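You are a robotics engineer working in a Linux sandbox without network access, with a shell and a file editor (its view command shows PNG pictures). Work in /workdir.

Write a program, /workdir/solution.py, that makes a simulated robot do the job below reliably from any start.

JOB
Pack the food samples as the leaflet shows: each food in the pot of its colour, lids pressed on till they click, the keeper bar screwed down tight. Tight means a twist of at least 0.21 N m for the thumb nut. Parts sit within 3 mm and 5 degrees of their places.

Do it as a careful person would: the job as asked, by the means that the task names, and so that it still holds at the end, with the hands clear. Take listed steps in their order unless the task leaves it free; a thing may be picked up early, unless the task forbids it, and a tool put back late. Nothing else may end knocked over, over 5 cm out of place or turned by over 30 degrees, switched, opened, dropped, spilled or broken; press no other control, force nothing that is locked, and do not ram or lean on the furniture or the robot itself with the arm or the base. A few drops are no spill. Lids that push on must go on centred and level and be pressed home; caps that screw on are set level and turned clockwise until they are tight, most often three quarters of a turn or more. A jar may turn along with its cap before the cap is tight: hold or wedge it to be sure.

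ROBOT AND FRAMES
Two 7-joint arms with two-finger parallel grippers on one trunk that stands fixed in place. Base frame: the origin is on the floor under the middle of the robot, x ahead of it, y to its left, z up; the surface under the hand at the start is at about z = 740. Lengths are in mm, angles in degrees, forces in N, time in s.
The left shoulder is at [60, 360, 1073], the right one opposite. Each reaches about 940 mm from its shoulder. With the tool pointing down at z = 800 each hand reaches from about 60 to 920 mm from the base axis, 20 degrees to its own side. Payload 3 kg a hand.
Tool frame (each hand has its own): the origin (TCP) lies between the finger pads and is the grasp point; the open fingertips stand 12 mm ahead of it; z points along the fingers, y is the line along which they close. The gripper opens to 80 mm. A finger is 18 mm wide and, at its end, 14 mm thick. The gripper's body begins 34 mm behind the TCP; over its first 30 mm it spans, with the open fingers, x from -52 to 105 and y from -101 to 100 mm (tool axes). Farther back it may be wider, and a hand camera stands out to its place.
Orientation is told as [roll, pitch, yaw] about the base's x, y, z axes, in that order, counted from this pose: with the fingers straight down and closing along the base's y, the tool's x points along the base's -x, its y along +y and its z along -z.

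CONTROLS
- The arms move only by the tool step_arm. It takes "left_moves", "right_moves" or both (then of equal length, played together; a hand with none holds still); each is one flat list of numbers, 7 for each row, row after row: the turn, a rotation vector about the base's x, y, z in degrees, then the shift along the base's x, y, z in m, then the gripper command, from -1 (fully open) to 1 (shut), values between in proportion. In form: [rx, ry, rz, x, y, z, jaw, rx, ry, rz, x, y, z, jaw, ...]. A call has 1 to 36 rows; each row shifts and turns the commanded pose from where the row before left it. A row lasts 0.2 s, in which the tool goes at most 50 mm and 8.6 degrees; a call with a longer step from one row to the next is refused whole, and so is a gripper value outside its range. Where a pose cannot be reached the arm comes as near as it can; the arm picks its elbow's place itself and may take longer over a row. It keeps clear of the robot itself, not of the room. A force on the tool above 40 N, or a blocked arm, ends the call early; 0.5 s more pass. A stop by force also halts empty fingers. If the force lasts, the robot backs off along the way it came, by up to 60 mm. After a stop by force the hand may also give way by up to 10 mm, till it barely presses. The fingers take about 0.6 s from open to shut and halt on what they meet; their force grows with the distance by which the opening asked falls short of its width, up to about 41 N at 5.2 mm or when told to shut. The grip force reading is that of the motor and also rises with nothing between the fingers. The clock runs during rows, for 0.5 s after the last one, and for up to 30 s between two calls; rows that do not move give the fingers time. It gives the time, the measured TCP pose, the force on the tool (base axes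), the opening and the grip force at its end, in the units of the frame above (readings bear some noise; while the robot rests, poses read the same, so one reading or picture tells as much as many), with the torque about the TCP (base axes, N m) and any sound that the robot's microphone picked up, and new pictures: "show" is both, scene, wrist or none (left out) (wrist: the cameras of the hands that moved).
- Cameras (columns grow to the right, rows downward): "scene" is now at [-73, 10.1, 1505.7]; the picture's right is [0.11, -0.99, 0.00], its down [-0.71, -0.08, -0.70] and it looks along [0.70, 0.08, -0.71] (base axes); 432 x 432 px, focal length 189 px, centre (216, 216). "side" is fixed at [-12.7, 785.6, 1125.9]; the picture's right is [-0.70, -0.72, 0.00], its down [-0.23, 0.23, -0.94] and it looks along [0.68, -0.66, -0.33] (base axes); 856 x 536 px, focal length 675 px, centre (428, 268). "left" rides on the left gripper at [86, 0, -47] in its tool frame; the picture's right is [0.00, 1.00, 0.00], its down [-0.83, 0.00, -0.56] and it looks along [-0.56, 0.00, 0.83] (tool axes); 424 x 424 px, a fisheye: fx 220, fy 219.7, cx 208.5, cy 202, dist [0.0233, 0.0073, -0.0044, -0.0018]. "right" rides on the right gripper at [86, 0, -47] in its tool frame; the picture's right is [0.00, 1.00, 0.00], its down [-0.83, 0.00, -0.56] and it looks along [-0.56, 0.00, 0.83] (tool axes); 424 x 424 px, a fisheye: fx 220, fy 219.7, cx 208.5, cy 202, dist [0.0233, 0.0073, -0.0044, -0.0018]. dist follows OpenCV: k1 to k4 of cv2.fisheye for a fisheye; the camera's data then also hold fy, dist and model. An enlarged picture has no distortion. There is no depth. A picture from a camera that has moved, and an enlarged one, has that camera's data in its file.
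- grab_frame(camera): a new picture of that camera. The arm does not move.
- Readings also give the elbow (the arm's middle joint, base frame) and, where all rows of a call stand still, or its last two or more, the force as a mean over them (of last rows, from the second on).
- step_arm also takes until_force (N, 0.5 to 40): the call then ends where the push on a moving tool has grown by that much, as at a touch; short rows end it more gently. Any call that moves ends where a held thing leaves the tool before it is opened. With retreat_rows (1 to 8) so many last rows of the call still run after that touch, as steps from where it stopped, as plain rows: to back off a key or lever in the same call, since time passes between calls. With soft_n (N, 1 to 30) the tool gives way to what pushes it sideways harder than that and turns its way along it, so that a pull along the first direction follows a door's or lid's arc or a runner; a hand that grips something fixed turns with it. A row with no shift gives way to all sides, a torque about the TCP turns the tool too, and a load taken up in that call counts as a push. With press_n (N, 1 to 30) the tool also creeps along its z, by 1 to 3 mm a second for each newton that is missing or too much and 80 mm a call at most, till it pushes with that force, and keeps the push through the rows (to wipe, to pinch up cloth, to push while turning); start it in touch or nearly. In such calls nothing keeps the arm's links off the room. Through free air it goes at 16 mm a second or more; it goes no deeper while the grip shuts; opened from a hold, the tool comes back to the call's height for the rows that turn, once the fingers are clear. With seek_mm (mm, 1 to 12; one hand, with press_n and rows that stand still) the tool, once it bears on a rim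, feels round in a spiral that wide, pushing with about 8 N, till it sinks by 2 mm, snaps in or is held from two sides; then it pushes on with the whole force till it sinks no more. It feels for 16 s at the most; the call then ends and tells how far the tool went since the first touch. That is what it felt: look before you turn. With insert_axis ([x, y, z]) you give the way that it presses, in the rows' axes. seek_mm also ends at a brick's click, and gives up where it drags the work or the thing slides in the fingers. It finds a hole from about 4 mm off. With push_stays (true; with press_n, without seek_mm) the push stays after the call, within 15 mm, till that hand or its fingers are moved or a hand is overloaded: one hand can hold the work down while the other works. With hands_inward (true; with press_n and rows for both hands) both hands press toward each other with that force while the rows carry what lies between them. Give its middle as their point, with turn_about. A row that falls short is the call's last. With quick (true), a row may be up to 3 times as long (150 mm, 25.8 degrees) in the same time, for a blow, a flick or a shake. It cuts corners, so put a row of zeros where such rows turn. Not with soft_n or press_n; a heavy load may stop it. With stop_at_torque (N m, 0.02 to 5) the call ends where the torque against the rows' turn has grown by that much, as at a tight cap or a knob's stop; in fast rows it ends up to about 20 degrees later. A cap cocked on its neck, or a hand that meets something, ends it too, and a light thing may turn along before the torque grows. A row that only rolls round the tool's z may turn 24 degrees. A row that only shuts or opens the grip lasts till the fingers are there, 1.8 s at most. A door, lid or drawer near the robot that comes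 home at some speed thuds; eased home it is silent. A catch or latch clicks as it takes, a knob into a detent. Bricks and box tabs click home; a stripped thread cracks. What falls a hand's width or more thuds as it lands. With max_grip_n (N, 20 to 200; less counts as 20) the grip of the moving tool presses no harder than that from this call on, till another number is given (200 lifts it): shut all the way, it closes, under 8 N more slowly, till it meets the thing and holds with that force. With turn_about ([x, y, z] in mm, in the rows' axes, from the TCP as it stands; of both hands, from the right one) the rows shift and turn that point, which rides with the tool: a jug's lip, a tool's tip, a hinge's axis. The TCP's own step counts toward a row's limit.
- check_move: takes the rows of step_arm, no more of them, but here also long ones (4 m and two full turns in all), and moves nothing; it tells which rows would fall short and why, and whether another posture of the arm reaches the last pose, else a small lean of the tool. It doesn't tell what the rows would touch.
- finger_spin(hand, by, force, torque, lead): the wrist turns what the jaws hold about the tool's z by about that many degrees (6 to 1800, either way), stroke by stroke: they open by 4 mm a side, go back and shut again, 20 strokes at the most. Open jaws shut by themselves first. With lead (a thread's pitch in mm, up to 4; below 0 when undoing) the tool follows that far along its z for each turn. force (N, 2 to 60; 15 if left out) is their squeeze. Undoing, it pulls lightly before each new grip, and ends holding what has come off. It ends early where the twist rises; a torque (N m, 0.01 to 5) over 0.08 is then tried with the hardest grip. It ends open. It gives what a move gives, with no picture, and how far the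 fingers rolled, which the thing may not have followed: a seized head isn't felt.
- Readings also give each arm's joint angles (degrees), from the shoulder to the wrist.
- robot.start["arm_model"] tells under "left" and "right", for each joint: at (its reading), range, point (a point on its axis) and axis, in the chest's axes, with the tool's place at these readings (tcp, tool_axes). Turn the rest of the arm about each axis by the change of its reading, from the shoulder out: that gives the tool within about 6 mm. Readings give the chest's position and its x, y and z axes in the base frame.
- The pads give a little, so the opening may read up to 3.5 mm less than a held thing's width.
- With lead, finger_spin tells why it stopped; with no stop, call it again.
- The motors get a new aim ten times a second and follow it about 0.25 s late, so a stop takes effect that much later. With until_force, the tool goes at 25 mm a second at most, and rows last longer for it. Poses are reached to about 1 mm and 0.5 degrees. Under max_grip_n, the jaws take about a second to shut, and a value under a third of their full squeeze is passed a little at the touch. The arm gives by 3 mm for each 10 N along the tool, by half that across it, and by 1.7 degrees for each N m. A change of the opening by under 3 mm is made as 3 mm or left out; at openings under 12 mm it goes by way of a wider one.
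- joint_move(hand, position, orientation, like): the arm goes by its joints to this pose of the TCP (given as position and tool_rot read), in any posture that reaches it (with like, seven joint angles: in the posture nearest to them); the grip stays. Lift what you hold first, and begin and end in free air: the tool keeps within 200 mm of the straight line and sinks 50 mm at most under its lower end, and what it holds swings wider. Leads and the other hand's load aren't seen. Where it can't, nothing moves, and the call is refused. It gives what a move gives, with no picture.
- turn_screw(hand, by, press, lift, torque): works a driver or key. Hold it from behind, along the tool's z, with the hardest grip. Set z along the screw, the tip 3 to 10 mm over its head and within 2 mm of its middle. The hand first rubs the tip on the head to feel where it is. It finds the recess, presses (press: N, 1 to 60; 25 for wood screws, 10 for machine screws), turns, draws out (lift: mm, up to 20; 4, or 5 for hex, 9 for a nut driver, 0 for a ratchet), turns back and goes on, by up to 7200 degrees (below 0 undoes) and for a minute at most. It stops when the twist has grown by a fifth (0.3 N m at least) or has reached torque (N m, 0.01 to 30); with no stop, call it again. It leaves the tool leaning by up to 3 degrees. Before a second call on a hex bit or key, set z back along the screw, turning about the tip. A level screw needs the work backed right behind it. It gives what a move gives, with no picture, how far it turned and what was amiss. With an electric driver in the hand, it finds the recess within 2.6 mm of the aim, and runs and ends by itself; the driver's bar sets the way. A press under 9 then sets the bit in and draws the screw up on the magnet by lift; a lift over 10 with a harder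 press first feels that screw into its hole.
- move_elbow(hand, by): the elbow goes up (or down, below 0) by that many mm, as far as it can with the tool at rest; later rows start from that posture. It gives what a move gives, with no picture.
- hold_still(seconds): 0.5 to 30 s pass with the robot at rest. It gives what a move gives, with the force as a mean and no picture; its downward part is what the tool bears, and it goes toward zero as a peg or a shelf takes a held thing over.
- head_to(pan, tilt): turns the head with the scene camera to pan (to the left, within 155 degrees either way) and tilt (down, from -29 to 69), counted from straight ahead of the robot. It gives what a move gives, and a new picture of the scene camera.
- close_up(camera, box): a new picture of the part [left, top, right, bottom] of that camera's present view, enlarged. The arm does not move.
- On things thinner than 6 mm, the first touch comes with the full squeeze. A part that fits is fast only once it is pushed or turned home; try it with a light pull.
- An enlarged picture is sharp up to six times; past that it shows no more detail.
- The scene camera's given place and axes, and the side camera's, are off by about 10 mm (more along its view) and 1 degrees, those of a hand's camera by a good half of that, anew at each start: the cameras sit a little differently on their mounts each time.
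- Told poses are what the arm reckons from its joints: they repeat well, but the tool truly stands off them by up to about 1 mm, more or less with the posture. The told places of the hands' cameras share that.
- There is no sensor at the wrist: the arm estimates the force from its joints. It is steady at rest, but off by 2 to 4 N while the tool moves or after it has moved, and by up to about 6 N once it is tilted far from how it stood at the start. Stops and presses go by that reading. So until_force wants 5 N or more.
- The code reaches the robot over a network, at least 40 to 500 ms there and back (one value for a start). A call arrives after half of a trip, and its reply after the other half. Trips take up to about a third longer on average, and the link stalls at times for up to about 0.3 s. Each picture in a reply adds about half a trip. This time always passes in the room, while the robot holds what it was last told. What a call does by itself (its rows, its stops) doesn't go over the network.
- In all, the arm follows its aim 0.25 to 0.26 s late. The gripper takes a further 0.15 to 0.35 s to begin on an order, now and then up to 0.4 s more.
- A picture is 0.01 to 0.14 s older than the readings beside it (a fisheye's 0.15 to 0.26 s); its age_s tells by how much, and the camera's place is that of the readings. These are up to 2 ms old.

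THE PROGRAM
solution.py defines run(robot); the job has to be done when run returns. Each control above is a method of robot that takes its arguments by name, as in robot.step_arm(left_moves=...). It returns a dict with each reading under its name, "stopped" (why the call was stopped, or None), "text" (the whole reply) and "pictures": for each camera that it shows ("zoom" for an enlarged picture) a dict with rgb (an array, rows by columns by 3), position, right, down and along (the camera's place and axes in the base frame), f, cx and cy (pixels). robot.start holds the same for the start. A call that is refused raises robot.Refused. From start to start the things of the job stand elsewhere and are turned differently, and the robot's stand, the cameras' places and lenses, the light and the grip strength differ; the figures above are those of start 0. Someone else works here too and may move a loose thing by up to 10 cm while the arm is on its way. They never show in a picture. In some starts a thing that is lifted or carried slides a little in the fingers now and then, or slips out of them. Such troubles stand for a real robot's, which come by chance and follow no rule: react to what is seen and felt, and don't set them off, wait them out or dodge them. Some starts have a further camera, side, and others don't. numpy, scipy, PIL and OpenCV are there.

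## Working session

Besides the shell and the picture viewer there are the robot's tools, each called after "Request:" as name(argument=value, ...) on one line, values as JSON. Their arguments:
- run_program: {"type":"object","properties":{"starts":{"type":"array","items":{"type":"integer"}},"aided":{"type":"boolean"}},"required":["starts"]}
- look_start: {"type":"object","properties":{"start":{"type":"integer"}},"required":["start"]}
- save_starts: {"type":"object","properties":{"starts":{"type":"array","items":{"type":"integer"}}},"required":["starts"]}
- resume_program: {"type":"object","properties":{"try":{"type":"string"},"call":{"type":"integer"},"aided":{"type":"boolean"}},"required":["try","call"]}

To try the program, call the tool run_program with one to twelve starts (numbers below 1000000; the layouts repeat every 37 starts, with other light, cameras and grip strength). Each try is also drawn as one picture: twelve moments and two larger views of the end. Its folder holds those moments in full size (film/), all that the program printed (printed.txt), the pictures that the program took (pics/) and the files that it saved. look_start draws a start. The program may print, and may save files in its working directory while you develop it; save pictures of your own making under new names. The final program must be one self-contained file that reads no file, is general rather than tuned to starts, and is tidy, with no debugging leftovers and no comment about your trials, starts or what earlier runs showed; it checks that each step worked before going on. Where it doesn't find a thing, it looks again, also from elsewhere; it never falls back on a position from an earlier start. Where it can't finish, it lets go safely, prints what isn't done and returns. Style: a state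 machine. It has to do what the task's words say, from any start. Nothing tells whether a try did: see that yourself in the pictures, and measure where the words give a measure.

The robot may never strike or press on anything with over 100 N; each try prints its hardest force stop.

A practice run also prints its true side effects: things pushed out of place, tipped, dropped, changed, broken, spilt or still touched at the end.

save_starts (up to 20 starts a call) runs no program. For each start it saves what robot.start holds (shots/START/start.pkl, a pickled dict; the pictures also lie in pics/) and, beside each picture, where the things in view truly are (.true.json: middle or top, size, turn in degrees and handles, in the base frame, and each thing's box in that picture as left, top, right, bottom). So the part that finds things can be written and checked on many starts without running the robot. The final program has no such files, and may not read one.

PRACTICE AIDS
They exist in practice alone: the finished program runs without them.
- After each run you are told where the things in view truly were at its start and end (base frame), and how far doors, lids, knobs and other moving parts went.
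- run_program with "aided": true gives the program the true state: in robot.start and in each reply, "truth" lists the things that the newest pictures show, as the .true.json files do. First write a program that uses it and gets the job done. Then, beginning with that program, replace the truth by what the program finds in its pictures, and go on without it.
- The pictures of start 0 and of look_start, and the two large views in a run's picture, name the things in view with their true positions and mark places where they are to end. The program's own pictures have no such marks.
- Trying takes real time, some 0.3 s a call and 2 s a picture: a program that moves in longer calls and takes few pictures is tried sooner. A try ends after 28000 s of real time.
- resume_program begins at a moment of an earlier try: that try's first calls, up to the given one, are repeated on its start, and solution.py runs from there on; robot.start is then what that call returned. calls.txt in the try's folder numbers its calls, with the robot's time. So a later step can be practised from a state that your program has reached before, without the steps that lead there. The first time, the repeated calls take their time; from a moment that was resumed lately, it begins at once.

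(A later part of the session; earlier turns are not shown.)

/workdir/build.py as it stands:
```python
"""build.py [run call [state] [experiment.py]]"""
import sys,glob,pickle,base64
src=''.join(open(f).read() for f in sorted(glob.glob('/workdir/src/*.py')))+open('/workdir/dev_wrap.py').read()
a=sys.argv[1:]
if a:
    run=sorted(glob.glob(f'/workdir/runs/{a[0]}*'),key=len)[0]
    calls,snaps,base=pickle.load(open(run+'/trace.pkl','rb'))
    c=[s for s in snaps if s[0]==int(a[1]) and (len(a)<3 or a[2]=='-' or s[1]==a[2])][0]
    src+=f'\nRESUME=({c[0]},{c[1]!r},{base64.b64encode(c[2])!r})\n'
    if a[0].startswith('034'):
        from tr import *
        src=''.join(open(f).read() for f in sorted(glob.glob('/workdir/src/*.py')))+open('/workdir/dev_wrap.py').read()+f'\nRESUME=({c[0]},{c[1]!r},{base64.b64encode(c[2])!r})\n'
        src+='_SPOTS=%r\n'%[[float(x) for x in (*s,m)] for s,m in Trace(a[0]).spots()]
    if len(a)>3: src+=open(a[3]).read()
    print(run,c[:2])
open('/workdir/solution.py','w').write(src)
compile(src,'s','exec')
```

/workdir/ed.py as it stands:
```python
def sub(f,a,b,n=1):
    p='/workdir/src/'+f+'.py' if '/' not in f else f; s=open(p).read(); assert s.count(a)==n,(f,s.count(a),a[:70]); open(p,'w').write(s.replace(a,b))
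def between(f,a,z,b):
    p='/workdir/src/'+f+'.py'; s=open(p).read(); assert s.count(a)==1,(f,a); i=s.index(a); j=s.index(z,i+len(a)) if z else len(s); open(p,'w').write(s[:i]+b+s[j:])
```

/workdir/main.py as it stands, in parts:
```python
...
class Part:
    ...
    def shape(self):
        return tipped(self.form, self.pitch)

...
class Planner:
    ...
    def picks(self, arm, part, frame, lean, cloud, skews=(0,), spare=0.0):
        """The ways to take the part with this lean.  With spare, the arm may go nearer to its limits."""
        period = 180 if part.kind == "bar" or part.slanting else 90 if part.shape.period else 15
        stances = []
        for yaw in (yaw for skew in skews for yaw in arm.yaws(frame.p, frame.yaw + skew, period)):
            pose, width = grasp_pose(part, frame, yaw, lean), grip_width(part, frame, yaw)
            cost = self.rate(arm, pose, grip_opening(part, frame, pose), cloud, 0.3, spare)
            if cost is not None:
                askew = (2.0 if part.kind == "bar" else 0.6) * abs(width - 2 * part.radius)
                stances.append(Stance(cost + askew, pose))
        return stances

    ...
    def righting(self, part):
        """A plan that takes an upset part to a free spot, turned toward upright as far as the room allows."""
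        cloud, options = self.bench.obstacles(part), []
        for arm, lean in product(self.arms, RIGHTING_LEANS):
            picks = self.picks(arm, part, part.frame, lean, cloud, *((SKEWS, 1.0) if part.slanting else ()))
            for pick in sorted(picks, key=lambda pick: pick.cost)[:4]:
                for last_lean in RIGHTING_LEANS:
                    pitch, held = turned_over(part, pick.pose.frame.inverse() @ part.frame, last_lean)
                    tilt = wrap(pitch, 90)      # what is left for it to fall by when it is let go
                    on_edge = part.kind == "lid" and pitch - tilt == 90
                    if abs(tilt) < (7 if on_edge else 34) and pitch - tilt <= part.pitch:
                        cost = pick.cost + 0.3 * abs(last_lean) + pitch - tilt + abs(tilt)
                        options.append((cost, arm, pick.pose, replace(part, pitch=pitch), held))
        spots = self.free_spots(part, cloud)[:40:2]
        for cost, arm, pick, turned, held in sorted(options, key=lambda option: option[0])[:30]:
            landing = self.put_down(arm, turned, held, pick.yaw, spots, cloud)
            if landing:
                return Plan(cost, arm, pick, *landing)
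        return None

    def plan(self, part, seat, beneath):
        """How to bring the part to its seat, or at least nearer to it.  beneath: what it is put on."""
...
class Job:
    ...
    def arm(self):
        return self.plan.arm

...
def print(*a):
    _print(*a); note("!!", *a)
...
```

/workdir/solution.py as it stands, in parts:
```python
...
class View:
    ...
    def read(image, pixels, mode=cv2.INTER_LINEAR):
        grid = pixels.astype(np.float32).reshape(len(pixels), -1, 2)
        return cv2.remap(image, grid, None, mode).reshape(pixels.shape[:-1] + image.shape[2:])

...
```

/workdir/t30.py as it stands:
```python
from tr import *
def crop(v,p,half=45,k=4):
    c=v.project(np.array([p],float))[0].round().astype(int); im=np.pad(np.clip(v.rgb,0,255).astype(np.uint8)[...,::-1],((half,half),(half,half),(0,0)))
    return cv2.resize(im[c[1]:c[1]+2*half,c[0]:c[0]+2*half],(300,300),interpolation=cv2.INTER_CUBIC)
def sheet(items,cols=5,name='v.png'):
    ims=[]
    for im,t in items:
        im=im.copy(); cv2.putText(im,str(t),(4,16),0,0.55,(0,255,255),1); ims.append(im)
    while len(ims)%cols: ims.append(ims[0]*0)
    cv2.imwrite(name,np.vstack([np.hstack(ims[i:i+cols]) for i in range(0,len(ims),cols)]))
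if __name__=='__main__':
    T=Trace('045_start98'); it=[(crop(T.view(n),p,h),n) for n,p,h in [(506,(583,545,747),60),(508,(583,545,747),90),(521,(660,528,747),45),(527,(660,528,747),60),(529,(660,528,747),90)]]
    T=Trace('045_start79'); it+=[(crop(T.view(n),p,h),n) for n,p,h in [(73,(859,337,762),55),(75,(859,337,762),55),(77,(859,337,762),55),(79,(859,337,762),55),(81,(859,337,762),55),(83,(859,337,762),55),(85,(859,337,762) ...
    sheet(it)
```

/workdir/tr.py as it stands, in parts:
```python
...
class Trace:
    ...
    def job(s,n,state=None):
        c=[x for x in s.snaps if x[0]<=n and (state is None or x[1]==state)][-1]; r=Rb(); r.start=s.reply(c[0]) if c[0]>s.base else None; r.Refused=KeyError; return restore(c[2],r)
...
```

```bash
cd /workdir && grep "askew\|make out\|DROP\|!!\| plan \|gripped\|down " runs/070_start171/log.txt | cut -c1-210 | head -90
```

```text
   [37] plan orange pot 0 left 26.14 <[927. 341. 785.] y-162 l30> <[792. 276. 785.] y-135 l30> [794. 278. 740.]
   [44] gripped 49.10 49.80 22.60 [-0.29 -0.57 -0.23]
   [51] set down -0.00 [0.6 1.6 3.1]
   [54] plan orange pot 0 left 1.46 <[794. 277. 782.] y-45 l0> <[738.  -7. 789.] y-41 l0> None
   [61] gripped 49.10 49.71 22.50 [-0.37 -0.27  0.9 ]
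   [64] DROP at [746.63   4.65 747.  ] (-12, 8)
   [67] !! carry: dropped
   [75] !! check: the orange pot is not in its place
   [81] askew [746.28 -11.28 776.  ] 3 21 [740.09 -11.28 747.4 ] -71.00 0.28
   [81] plan orange pot 21 right 7.20 <[741. -14. 792.] y109 l-21> <[ 762. -423.  778.] y96 l0> [ 762. -426.  740.]
   [89] gripped 49.70 49.69 23.30 [ 0.02 -0.56 -0.39]
   [96] set down -0.90 [-1.   0.1 -0.3]
   [99] plan orange pot 0 right 1.35 <[ 762. -425.  782.] y4 l0> <[738.  -7. 789.] y-1 l0> None
   [106] gripped 49.10 49.80 22.70 [-1.04  0.27  0.1 ]
   [118] down -0.10 [-2.2 -0.7  2.7]
   [122] plan brown pot 0 left 0.85 <[511. 354. 782.] y0 l0> <[740.  75. 789.] y-21 l0> None
   [130] gripped 49.50 49.69 23.10 [0.36 0.09 0.7 ]
   [133] DROP at [739.09  33.97 747.  ] (41, 0)
   [136] !! carry: dropped
   [143] make out brown pot 3 0:[746.  79. 747.] y-167 0.000 90:[742.  75. 747.] y-79 0.024 90:[742.  74. 747.] y105 0.016 180:[746.  82. 747.] y-167 0.035
   [143] askew [742.8  77.6 780. ] 3 159 [740.03  78.96 747.4 ] 83.00 0.13
   [143] !! approach: no arm can bring the brown pot to its place
   [150] make out brown pot 3 0:[746.  77. 747.] y-158 0.000 90:[739.  78. 747.] y-78 0.034 90:[739.  78. 747.] y102 0.019 180:[747.  76. 747.] y-158 0.056
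   [150] askew [744.03  74.96 780.  ] 3 159 [739.46  79.53 748.4 ] 82.00 0.14
   [150] !! approach: no arm can bring the brown pot to its place
   [156] make out brown pot 3 0:[734.  73. 764.] y-87 0.000 90:[737.  88. 764.] y-87 0.028 90:[737.  88. 764.] y95 0.019 180:[734.  83. 764.] y-87 0.030
   [156] askew [739.46  79.53 784.  ] 3 156 [739.46  79.53 747.62] 78.00 0.14
   [156] !! approach: no arm can bring the brown pot to its place
   [162] make out brown pot 3 0:[745.  75. 747.] y-0 0.000 90:[740.  77. 747.] y-78 0.035 90:[738.  78. 747.] y98 0.018 180:[745.  77. 747.] y-0 0.067
   [162] askew [743.46  79.53 780.  ] 3 156 [738.89  79.53 747.62] 78.00 0.14
   [162] !! approach: no arm can bring the brown pot to its place
   [168] make out brown pot 3 0:[746.  76. 747.] y-150 0.000 90:[740.  77. 747.] y-78 0.037 90:[740.  77. 747.] y102 0.019 180:[745.  77. 747.] y-150 0.059
   [168] askew [742.89  75.53 780.  ] 3 159 [739.88  78.54 747.4 ] 75.00 0.14
   [168] !! approach: no arm can bring the brown pot to its place
   [174] make out brown pot 3 0:[746.  77. 747.] y-0 0.000 90:[739.  77. 747.] y-84 0.033 90:[739.  77. 747.] y102 0.018 180:[746.  77. 747.] y-0 0.061
   [174] askew [743.88  78.54 780.  ] 3 159 [739.39  80.06 748.4 ] 75.00 0.15
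   [174] plan brown pot 159 left 133.28 <[740.  81. 792.] y-105 l-12> <[849. 607. 773.] y135 l54> [858. 598. 740.]
   [176] !! approach: no arm can bring the brown pot to its place
   [182] make out brown pot 3 0:[734.  72. 764.] y-88 0.000 90:[737.  87. 764.] y-86 0.030 90:[737.  87. 764.] y94 0.018 180:[740.  75. 764.] y-88 0.026
   [182] askew [743.09  79.51 780.  ] 3 156 [738.52  79.51 747.62] 86.00 0.14
   [182] plan brown pot 156 left 144.54 <[739.  81. 791.] y74 l12> <[851. 604. 781.] y-39 l-36> [858. 598. 740.]
   [184] plan brown pot 156 left 118.91 <[744.  80. 791.] y-155 l-12> <[823. 618. 773.] y-105 l54> [826. 630. 740.]
   [191] gripped 55.20 62.45 22.60 [ 1.19 -1.42  3.58]
   [199] set down -1.28 [1.8 1.6 0.8]
   [211] make out brown pot 3 0:[825. 638. 740.] y84 0.000 90:[827. 635. 740.] y84 0.166 90:[827. 635. 740.] y-96 0.103 180:[827. 636. 740.] y84 0.083
   [211] plan brown pot 90 left 98.38 <[826. 635. 790.] y-6 l-12> <[792. 601. 790.] y114 l0> [794. 598. 740.]
   [218] gripped 44.50 42.20 22.80 [-0.18  0.22 -0.29]
   [225] set down 0.70 [-2.5  0.1  3.1]
   [236] make out brown pot 3 0:[795. 603. 740.] y-156 0.000 90:[793. 602. 740.] y-156 0.213 90:[793. 602. 740.] y24 0.113 180:[795. 604. 740.] y-156 0.088
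   [236] plan brown pot 90 left 33.38 <[790. 600. 772.] y24 l-27> <[853. 602. 769.] y144 l54> [858. 598. 740.]
   [243] gripped 48.80 49.69 22.70 [ 0.11  0.09 -0.17]
   [250] set down 0.66 [-0.1  0.   3.1]
   [255] plan brown pot 0 left 20.98 <[856. 597. 784.] y22 l-18> <[760. 629. 784.] y22 l-18> [762. 630. 740.]
   [262] gripped 49.30 49.73 22.60 [ 0.33 -0.33 -1.07]
   [269] set down 0.00 [-2.5 -0.1  5.1]
   [272] plan brown pot 0 left 1.07 <[762. 631. 782.] y22 l0> <[740.  75. 789.] y19 l0> None
   [279] gripped 49.30 49.71 23.00 [-0.23 -0.65  0.  ]
   [289] down -0.10 [-2.8  0.3  7.5]
   [294] plan white pot 0 left 8.54 <[857. 456. 783.] y15 l-6> <[741. 157. 790.] y29 l-6> None
   [301] gripped 49.40 49.69 23.30 [0.59 0.72 0.43]
   [304] DROP at [647.87  76.79 747.  ] (82, -92)
   [307] !! carry: dropped
   [314] make out white pot 3 0:[647.  76. 747.] y-0 0.258 90:[649.  76. 747.] y34 0.000 90:[649.  75. 747.] y-144 0.000 180:[649.  76. 747.] y-0 0.000
   [314] plan white pot 0 left 3.77 <[647.  76. 789.] y-165 l0> <[741. 157. 789.] y-141 l0> None
   [321] gripped 49.40 49.69 22.10 [-0.43 -0.01 -0.3 ]
   [334] down 0.00 [-4.1  0.4  8.3]
   [339] plan red pot 0 left 1.73 <[812. 361. 782.] y0 l0> <[646.  -6. 789.] y-1 l0> None
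   [346] gripped 49.50 49.69 22.70 [0.07 0.07 0.3 ]
   [349] DROP at [691.08   3.35 747.  ] (-10, 45)
   [352] !! carry: dropped
   [360] make out red pot 3 0:[648.  -7. 747.] y-123 0.085 90:[652. -10. 747.] y-125 0.059 90:[652. -10. 747.] y57 0.036 180:[647.  -7. 747.] y-123 0.025
   [360] askew [647.4  -5.2 784. ] 3 30 [651.5  -5.2 748.3] 180.00 0.30
   [360] plan red pot 30 left 9.45 <[648.  -5. 793.] y0 l-30> <[766. 630. 776.] y7 l0> [762. 630. 740.]
   [367] gripped 50.10 53.91 22.50 [-0.3  -0.04 -0.63]
   [375] set down 2.20 [-1.9 -0.2  4.8]
   [378] plan red pot 0 left 0.53 <[764. 630. 782.] y7 l0> <[646.  -6. 789.] y-1 l0> None
   [385] gripped 49.50 49.72 22.50 [-0.18 -0.02 -0.6 ]
   [396] down 0.00 [-3.6  1.5  6.9]
   [401] plan green pot 0 left 3.67 <[769. 475. 782.] y0 l0> <[648.  77. 789.] y-161 l0> None
   [408] gripped 49.00 49.69 22.40 [-0.37  0.99 -0.6 ]
   [411] DROP at [652.28  16.73 747.  ] (60, 5)
   [414] !! carry: dropped
   [428] make out green pot 6 0:[648.  72. 747.] y89 0.000 90:[650.  74. 747.] y89 0.084 90:[650.  74. 747.] y-91 0.063 180:[650.  72. 747.] y89 0.039
   [428] askew [647.4  73.2 776. ] 6 87 [650.12  74.59 747.08] 90.00 0.12
   [428] !! approach: no arm can bring the green pot to its place
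   [434] make out green pot 3 0:[648.  69. 747.] y90 0.000 90:[650.  73. 747.] y90 0.094 90:[650.  73. 747.] y-90 0.058 180:[649.  71. 747.] y90 0.036
   [434] askew [650.12  74.59 772.  ] 3 87 [650.12  74.59 748.08] 90.00 0.12
   [434] askew [610.12  54.59 764.  ] 3 90 [621.7   54.59 735.15] 176.00 0.02
   [434] askew [610.12  98.59 764.  ] 3 90 [624.7   98.47 732.15] -172.00 0.02
   [434] plan green pot 90 left 95.15 <[650.  73. 795.] y-0 l0> <[794. 566. 788.] y90 l0> [794. 566. 740.]
```

```bash
cd /workdir && python3 - <<'E'
from ed import *
sub('f_plan','pitch - tilt <= part.pitch:','pitch - tilt < part.pitch + 45:')
E
python3 build.py && cat > t74.py <<'E'
from t30 import *
from builtins import print
import time
T=Trace('070_start171')
for n in (143,150,156,162,168,174,182,211,236,428):
    j=T.job(n,'APPROACH'); t=time.time(); pl=j.planner.plan(j.part,j.seat_frame,j.beneath)
    print(n,j.part.name,j.part.pitch,pl and (pl.arm.side,round(pl.cost),round(pl.pick.yaw),pl.pick.lean,round(pl.place.lean),pl.stop.p),round(time.time()-t,1))
E
python3 t74.py; grep "askew\|make out\|DROP\|!!\| plan \|gripped\|down " runs/070_start171/log.txt | cut -c1-210 | tail -n +90
```

```text
143 brown pot 159 None 0.6
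150 brown pot 159 None 0.5
156 brown pot 156 None 0.6
162 brown pot 156 None 0.6
168 brown pot 159 None 0.6
174 brown pot 159 ('left', 133, -105, -12, 54, array([858., 598., 740.])) 0.7
182 brown pot 156 ('left', 145, 74, 12, -36, array([858., 598., 740.])) 0.5
211 brown pot 90 ('left', 98, -6, -12, 0, array([794., 598., 740.])) 0.1
236 brown pot 90 ('left', 33, 24, -27, 54, array([858., 598., 740.])) 0.3
428 green pot 87 ('left', 97, 0, 0, 0, array([794., 566., 740.])) 0.2
   [434] plan green pot 90 left 95.15 <[650.  73. 795.] y-0 l0> <[794. 566. 788.] y90 l0> [794. 566. 740.]
   [436] !! approach: the green pot is not where it was
   [442] make out green pot 3 0:[648.  70. 747.] y88 0.000 90:[650.  73. 747.] y90 0.090 90:[650.  73. 747.] y-92 0.058 180:[650.  71. 747.] y88 0.036
   [442] askew [650.45  73.21 772.  ] 3 90 [648.92  73.21 749.15] 90.00 0.12
   [442] plan green pot 90 right 95.27 <[649.  73. 797.] y0 l0> <[ 762. -426.  788.] y90 l0> [ 762. -426.  740.]
   [450] gripped 44.50 42.20 22.40 [-0.48  0.7   0.55]
   [457] set down 2.04 [-2.6 -0.2  2.4]
   [468] make out green pot 3 0:[ 764. -418.  740.] y-180 0.000 90:[ 761. -418.  740.] y-180 0.212 90:[ 761. -418.  740.] y0 0.125 180:[ 763. -418.  740.] y-180 0.098
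   [468] plan green pot 90 right 37.57 <[ 759. -418.  772.] y0 l-21> <[ 762. -432.  771.] y-90 l54> [ 762. -426.  740.]
   [475] gripped 48.90 49.69 22.40 [ 0.18  0.78 -0.14]
   [482] set down -0.49 [-0.7  0.6 -0.7]
   [487] plan green pot 0 right 4.33 <[ 762. -426.  782.] y-6 l0> <[648.  77. 789.] y159 l0> None
   [494] gripped 49.50 49.74 22.60 [ 0.13  0.02 -0.9 ]
   [553] down 9.50 [-2.4  0.  -1.3]
   [553] !! seat: the green pot does not come to rest in its place
   [560] set down 3.90 [-1.4  0.7 -2.1]
   [563] plan green pot 0 right 4.28 <[ 763. -426.  782.] y90 l0> <[648.  77. 789.] y199 l0> None
   [565] plan green pot 0 right 4.30 <[ 759. -446.  782.] y90 l0> <[648.  77. 789.] y199 l0> None
   [572] gripped 49.10 49.69 23.20 [ 0.07 -0.31  0.  ]
   [582] down 0.21 [-1.7  0.2 -1.1]
   [586] plan yellow pot 0 left 15.91 <[882. 243. 784.] y-15 l-12> <[648. 159. 791.] y-21 l-12> None
   [594] gripped 49.30 49.69 22.20 [ 0.14  0.01 -0.5 ]
   [597] DROP at [627.27 138.74 747.  ] (20, -22)
   [600] !! carry: dropped
   [607] make out yellow pot 3 0:[626. 139. 764.] y-0 0.298 90:[624. 138. 764.] y12 0.000 90:[624. 136. 764.] y-168 0.000 180:[626. 137. 764.] y-0 0.000
   [607] plan yellow pot 0 left 0.63 <[626. 139. 806.] y-30 l0> <[650. 158. 789.] y-31 l0> None
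   [614] gripped 49.30 49.69 23.20 [0.12 0.9  0.2 ]
   [624] down 0.10 [-2.3 -0.4  2.8]
```

```bash
cd /workdir && python3 - <<'E'
from ed import *
sub('f_plan','''        period = 180 if part.kind == "bar" or part.slanting else 90 if part.shape.period else 15
''','''        one_way = part.kind == "bar" or part.slanting and part.kind != "pot"
        period = 180 if one_way else 90 if part.shape.period else 15
''')
E
python3 build.py && python3 t74.py; awk -F'[][]' '$2>=487 && $2<=566' runs/070_start171/log.txt | cut -c1-170
```

```text
143 brown pot 159 ('left', 127, -155, -12, 57, array([570., 406., 740.])) 1.2
150 brown pot 159 ('left', 127, -156, -12, 57, array([570., 438., 740.])) 1.1
156 brown pot 156 ('left', 126, -160, -12, 57, array([570., 438., 740.])) 1.0
162 brown pot 156 ('left', 126, -160, -12, 57, array([570., 438., 740.])) 1.0
168 brown pot 159 ('left', 129, -163, -12, 57, array([858., 630., 740.])) 1.0
174 brown pot 159 ('left', 128, -163, -12, 57, array([858., 630., 740.])) 1.0
182 brown pot 156 ('left', 129, -152, -12, 57, array([570., 406., 740.])) 1.1
211 brown pot 90 ('left', 98, -6, -12, 0, array([794., 598., 740.])) 0.1
236 brown pot 90 ('left', 33, 24, -27, 54, array([858., 598., 740.])) 0.3
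428 green pot 87 ('left', 97, 0, 0, 0, array([794., 566., 740.])) 0.2
[487] APPROACH  t=1120
   [487] plan green pot 0 right 4.33 <[ 762. -426.  782.] y-6 l0> <[648.  77. 789.] y159 l0> None
   [489] score 0.86
   [489] sight green pot [ 763.18 -432.77  740.  ] [ 0.01 -0.01  0.  ] -0.00 True
[489] GRASP  t=1128
   [491] support 0.70 96
   [491] sight green pot [ 763.27 -432.62  740.  ] [0.09 0.15 0.  ] -0.00 True
   [494] gripped 49.50 49.74 22.60 [ 0.13  0.02 -0.9 ]
   [495] held [-0.73 -0.18 41.1 ] [ 0.47 -0.2   0.  ] -0.00 0.61 79
[497] CARRY  t=1141
   [499] in hand [ 0.81 -0.03  0.11] 0.00 0.93 0.97 73 49.50
   [499] carrier 4 [ 0.03 -0.19  0.  ] 0.13 0.96 294
[499] SEAT  t=1148
   [504] << step_arm stopped in row 5 (right hand): the force on the tool changed by as much as was asked; the commanded pose now lies on the row's line, as far along as 
   [504] hop [0. 0. 0.] -1.00 [-0.35  0.29] [-1.5 -0.4 -2.3]
   [509] << step_arm stopped in row 5 (right hand): the force on the tool changed by as much as was asked; the commanded pose now lies on the row's line, as far along as 
   [509] hop [1.04 0.6  0.  ] -0.39 [0.91 0.49] [-0.6  0.  -2. ]
   [514] << step_arm stopped in row 5 (right hand): the force on the tool changed by as much as was asked; the commanded pose now lies on the row's line, as far along as 
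   [514] hop [0.  1.2 0. ] -0.80 [0.75 0.59] [-1.6  0.9  0.4]
   [517] << step_arm stopped in row 5 (right hand): the force on the tool changed by as much as was asked; the commanded pose now lies on the row's line, as far along as 
   [518] << step_arm stopped in row 4 (right hand): the force on the tool changed by as much as was asked; the commanded pose now lies on the row's line, as far along as 
   [518] hop [-1.04  0.6   0.  ] -1.50 [-0.11  0.39] [-3.5  1.5  0.9]
   [523] << step_arm stopped in row 5 (right hand): the force on the tool changed by as much as was asked; the commanded pose now lies on the row's line, as far along as 
   [523] hop [-1.04 -0.6   0.  ] -1.20 [0.29 0.49] [-1.9 -0.2 -0.6]
   [528] << step_arm stopped in row 5 (right hand): the force on the tool changed by as much as was asked; the commanded pose now lies on the row's line, as far along as 
   [528] hop [-0.  -1.2  0. ] -0.60 [-0.15 -0.31] [-3.2 -0.8 -1.8]
   [533] << step_arm stopped in row 5 (right hand): the force on the tool changed by as much as was asked; the commanded pose now lies on the row's line, as far along as 
   [533] hop [ 1.04 -0.6   0.  ] -1.20 [0.31 0.39] [-2.8  0.4 -0.8]
   [538] << step_arm stopped in row 5 (right hand): the force on the tool changed by as much as was asked; the commanded pose now lies on the row's line, as far along as 
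   [538] hop [2.32 0.62 0.  ] -1.30 [-0.37 -0.53] [-1.8  0.  -0.6]
   [543] << step_arm stopped in row 5 (right hand): the force on the tool changed by as much as was asked; the commanded pose now lies on the row's line, as far along as 
   [544] << step_arm stopped in row 4 (right hand): the force on the tool changed by as much as was asked; the commanded pose now lies on the row's line, as far along as 
   [544] hop [1.7 1.7 0. ] -2.00 [ 0.35 -0.21] [-1.  -0.1 -0.4]
   [550] << step_arm stopped in row 4 (right hand): the force on the tool changed by as much as was asked; the commanded pose now lies on the row's line, as far along as 
   [550] hop [0.62 2.32 0.  ] -2.60 [-0.67  0.57] [-1.1  0.8 -1.8]
   [551] << step_arm stopped in row 3 (right hand): the force on the tool changed by as much as was asked; the commanded pose now lies on the row's line, as far along as 
   [552] << step_arm stopped in row 5 (right hand): the force on the tool changed by as much as was asked; the commanded pose now lies on the row's line, as far along as 
   [553] << step_arm stopped in row 4 (right hand): the force on the tool changed by as much as was asked; the commanded pose now lies on the row's line, as far along as 
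   [553] down 9.50 [-2.4  0.  -1.3]
   [553] !! seat: the green pot does not come to rest in its place
[553] RECOVER  t=1209
[555] CARRY  t=1214
   [556] << move_elbow None right hand out of reach, approached as far as the arm can: row 1
   [558] in hand [9.43 0.17 0.04] 17.79 0.93 0.51 79 49.40
[558] SET_DOWN  t=1219
   [560] << step_arm stopped in row 7 (right hand): the force on the tool changed by as much as was asked; the commanded pose now lies on the row's line, as far along as 
   [560] set down 3.90 [-1.4  0.7 -2.1]
   [561] released [-0.8  0.6 -1.3] 65.30 
[563] APPROACH  t=1231
   [563] plan green pot 0 right 4.28 <[ 763. -426.  782.] y90 l0> <[648.  77. 789.] y199 l0> None
   [565] score 0.96
   [565] sight green pot [ 758.73 -445.91  740.  ] [ 0. -0.  0.] -0.00 True
[565] APPROACH  t=1235
   [565] plan green pot 0 right 4.30 <[ 759. -446.  782.] y90 l0> <[648.  77. 789.] y199 l0> None
```

```bash
cd /workdir && cp -r src src_v11 && python3 final.py && wc -l solution.py && grep -n "note(\|open(\|pickle\|truth" solution.py; python3 -c "import ast;ast.parse(open('solution.py').read())"; cp solution.py final_v2.py
```

```text
2201 lines
2201 solution.py
```

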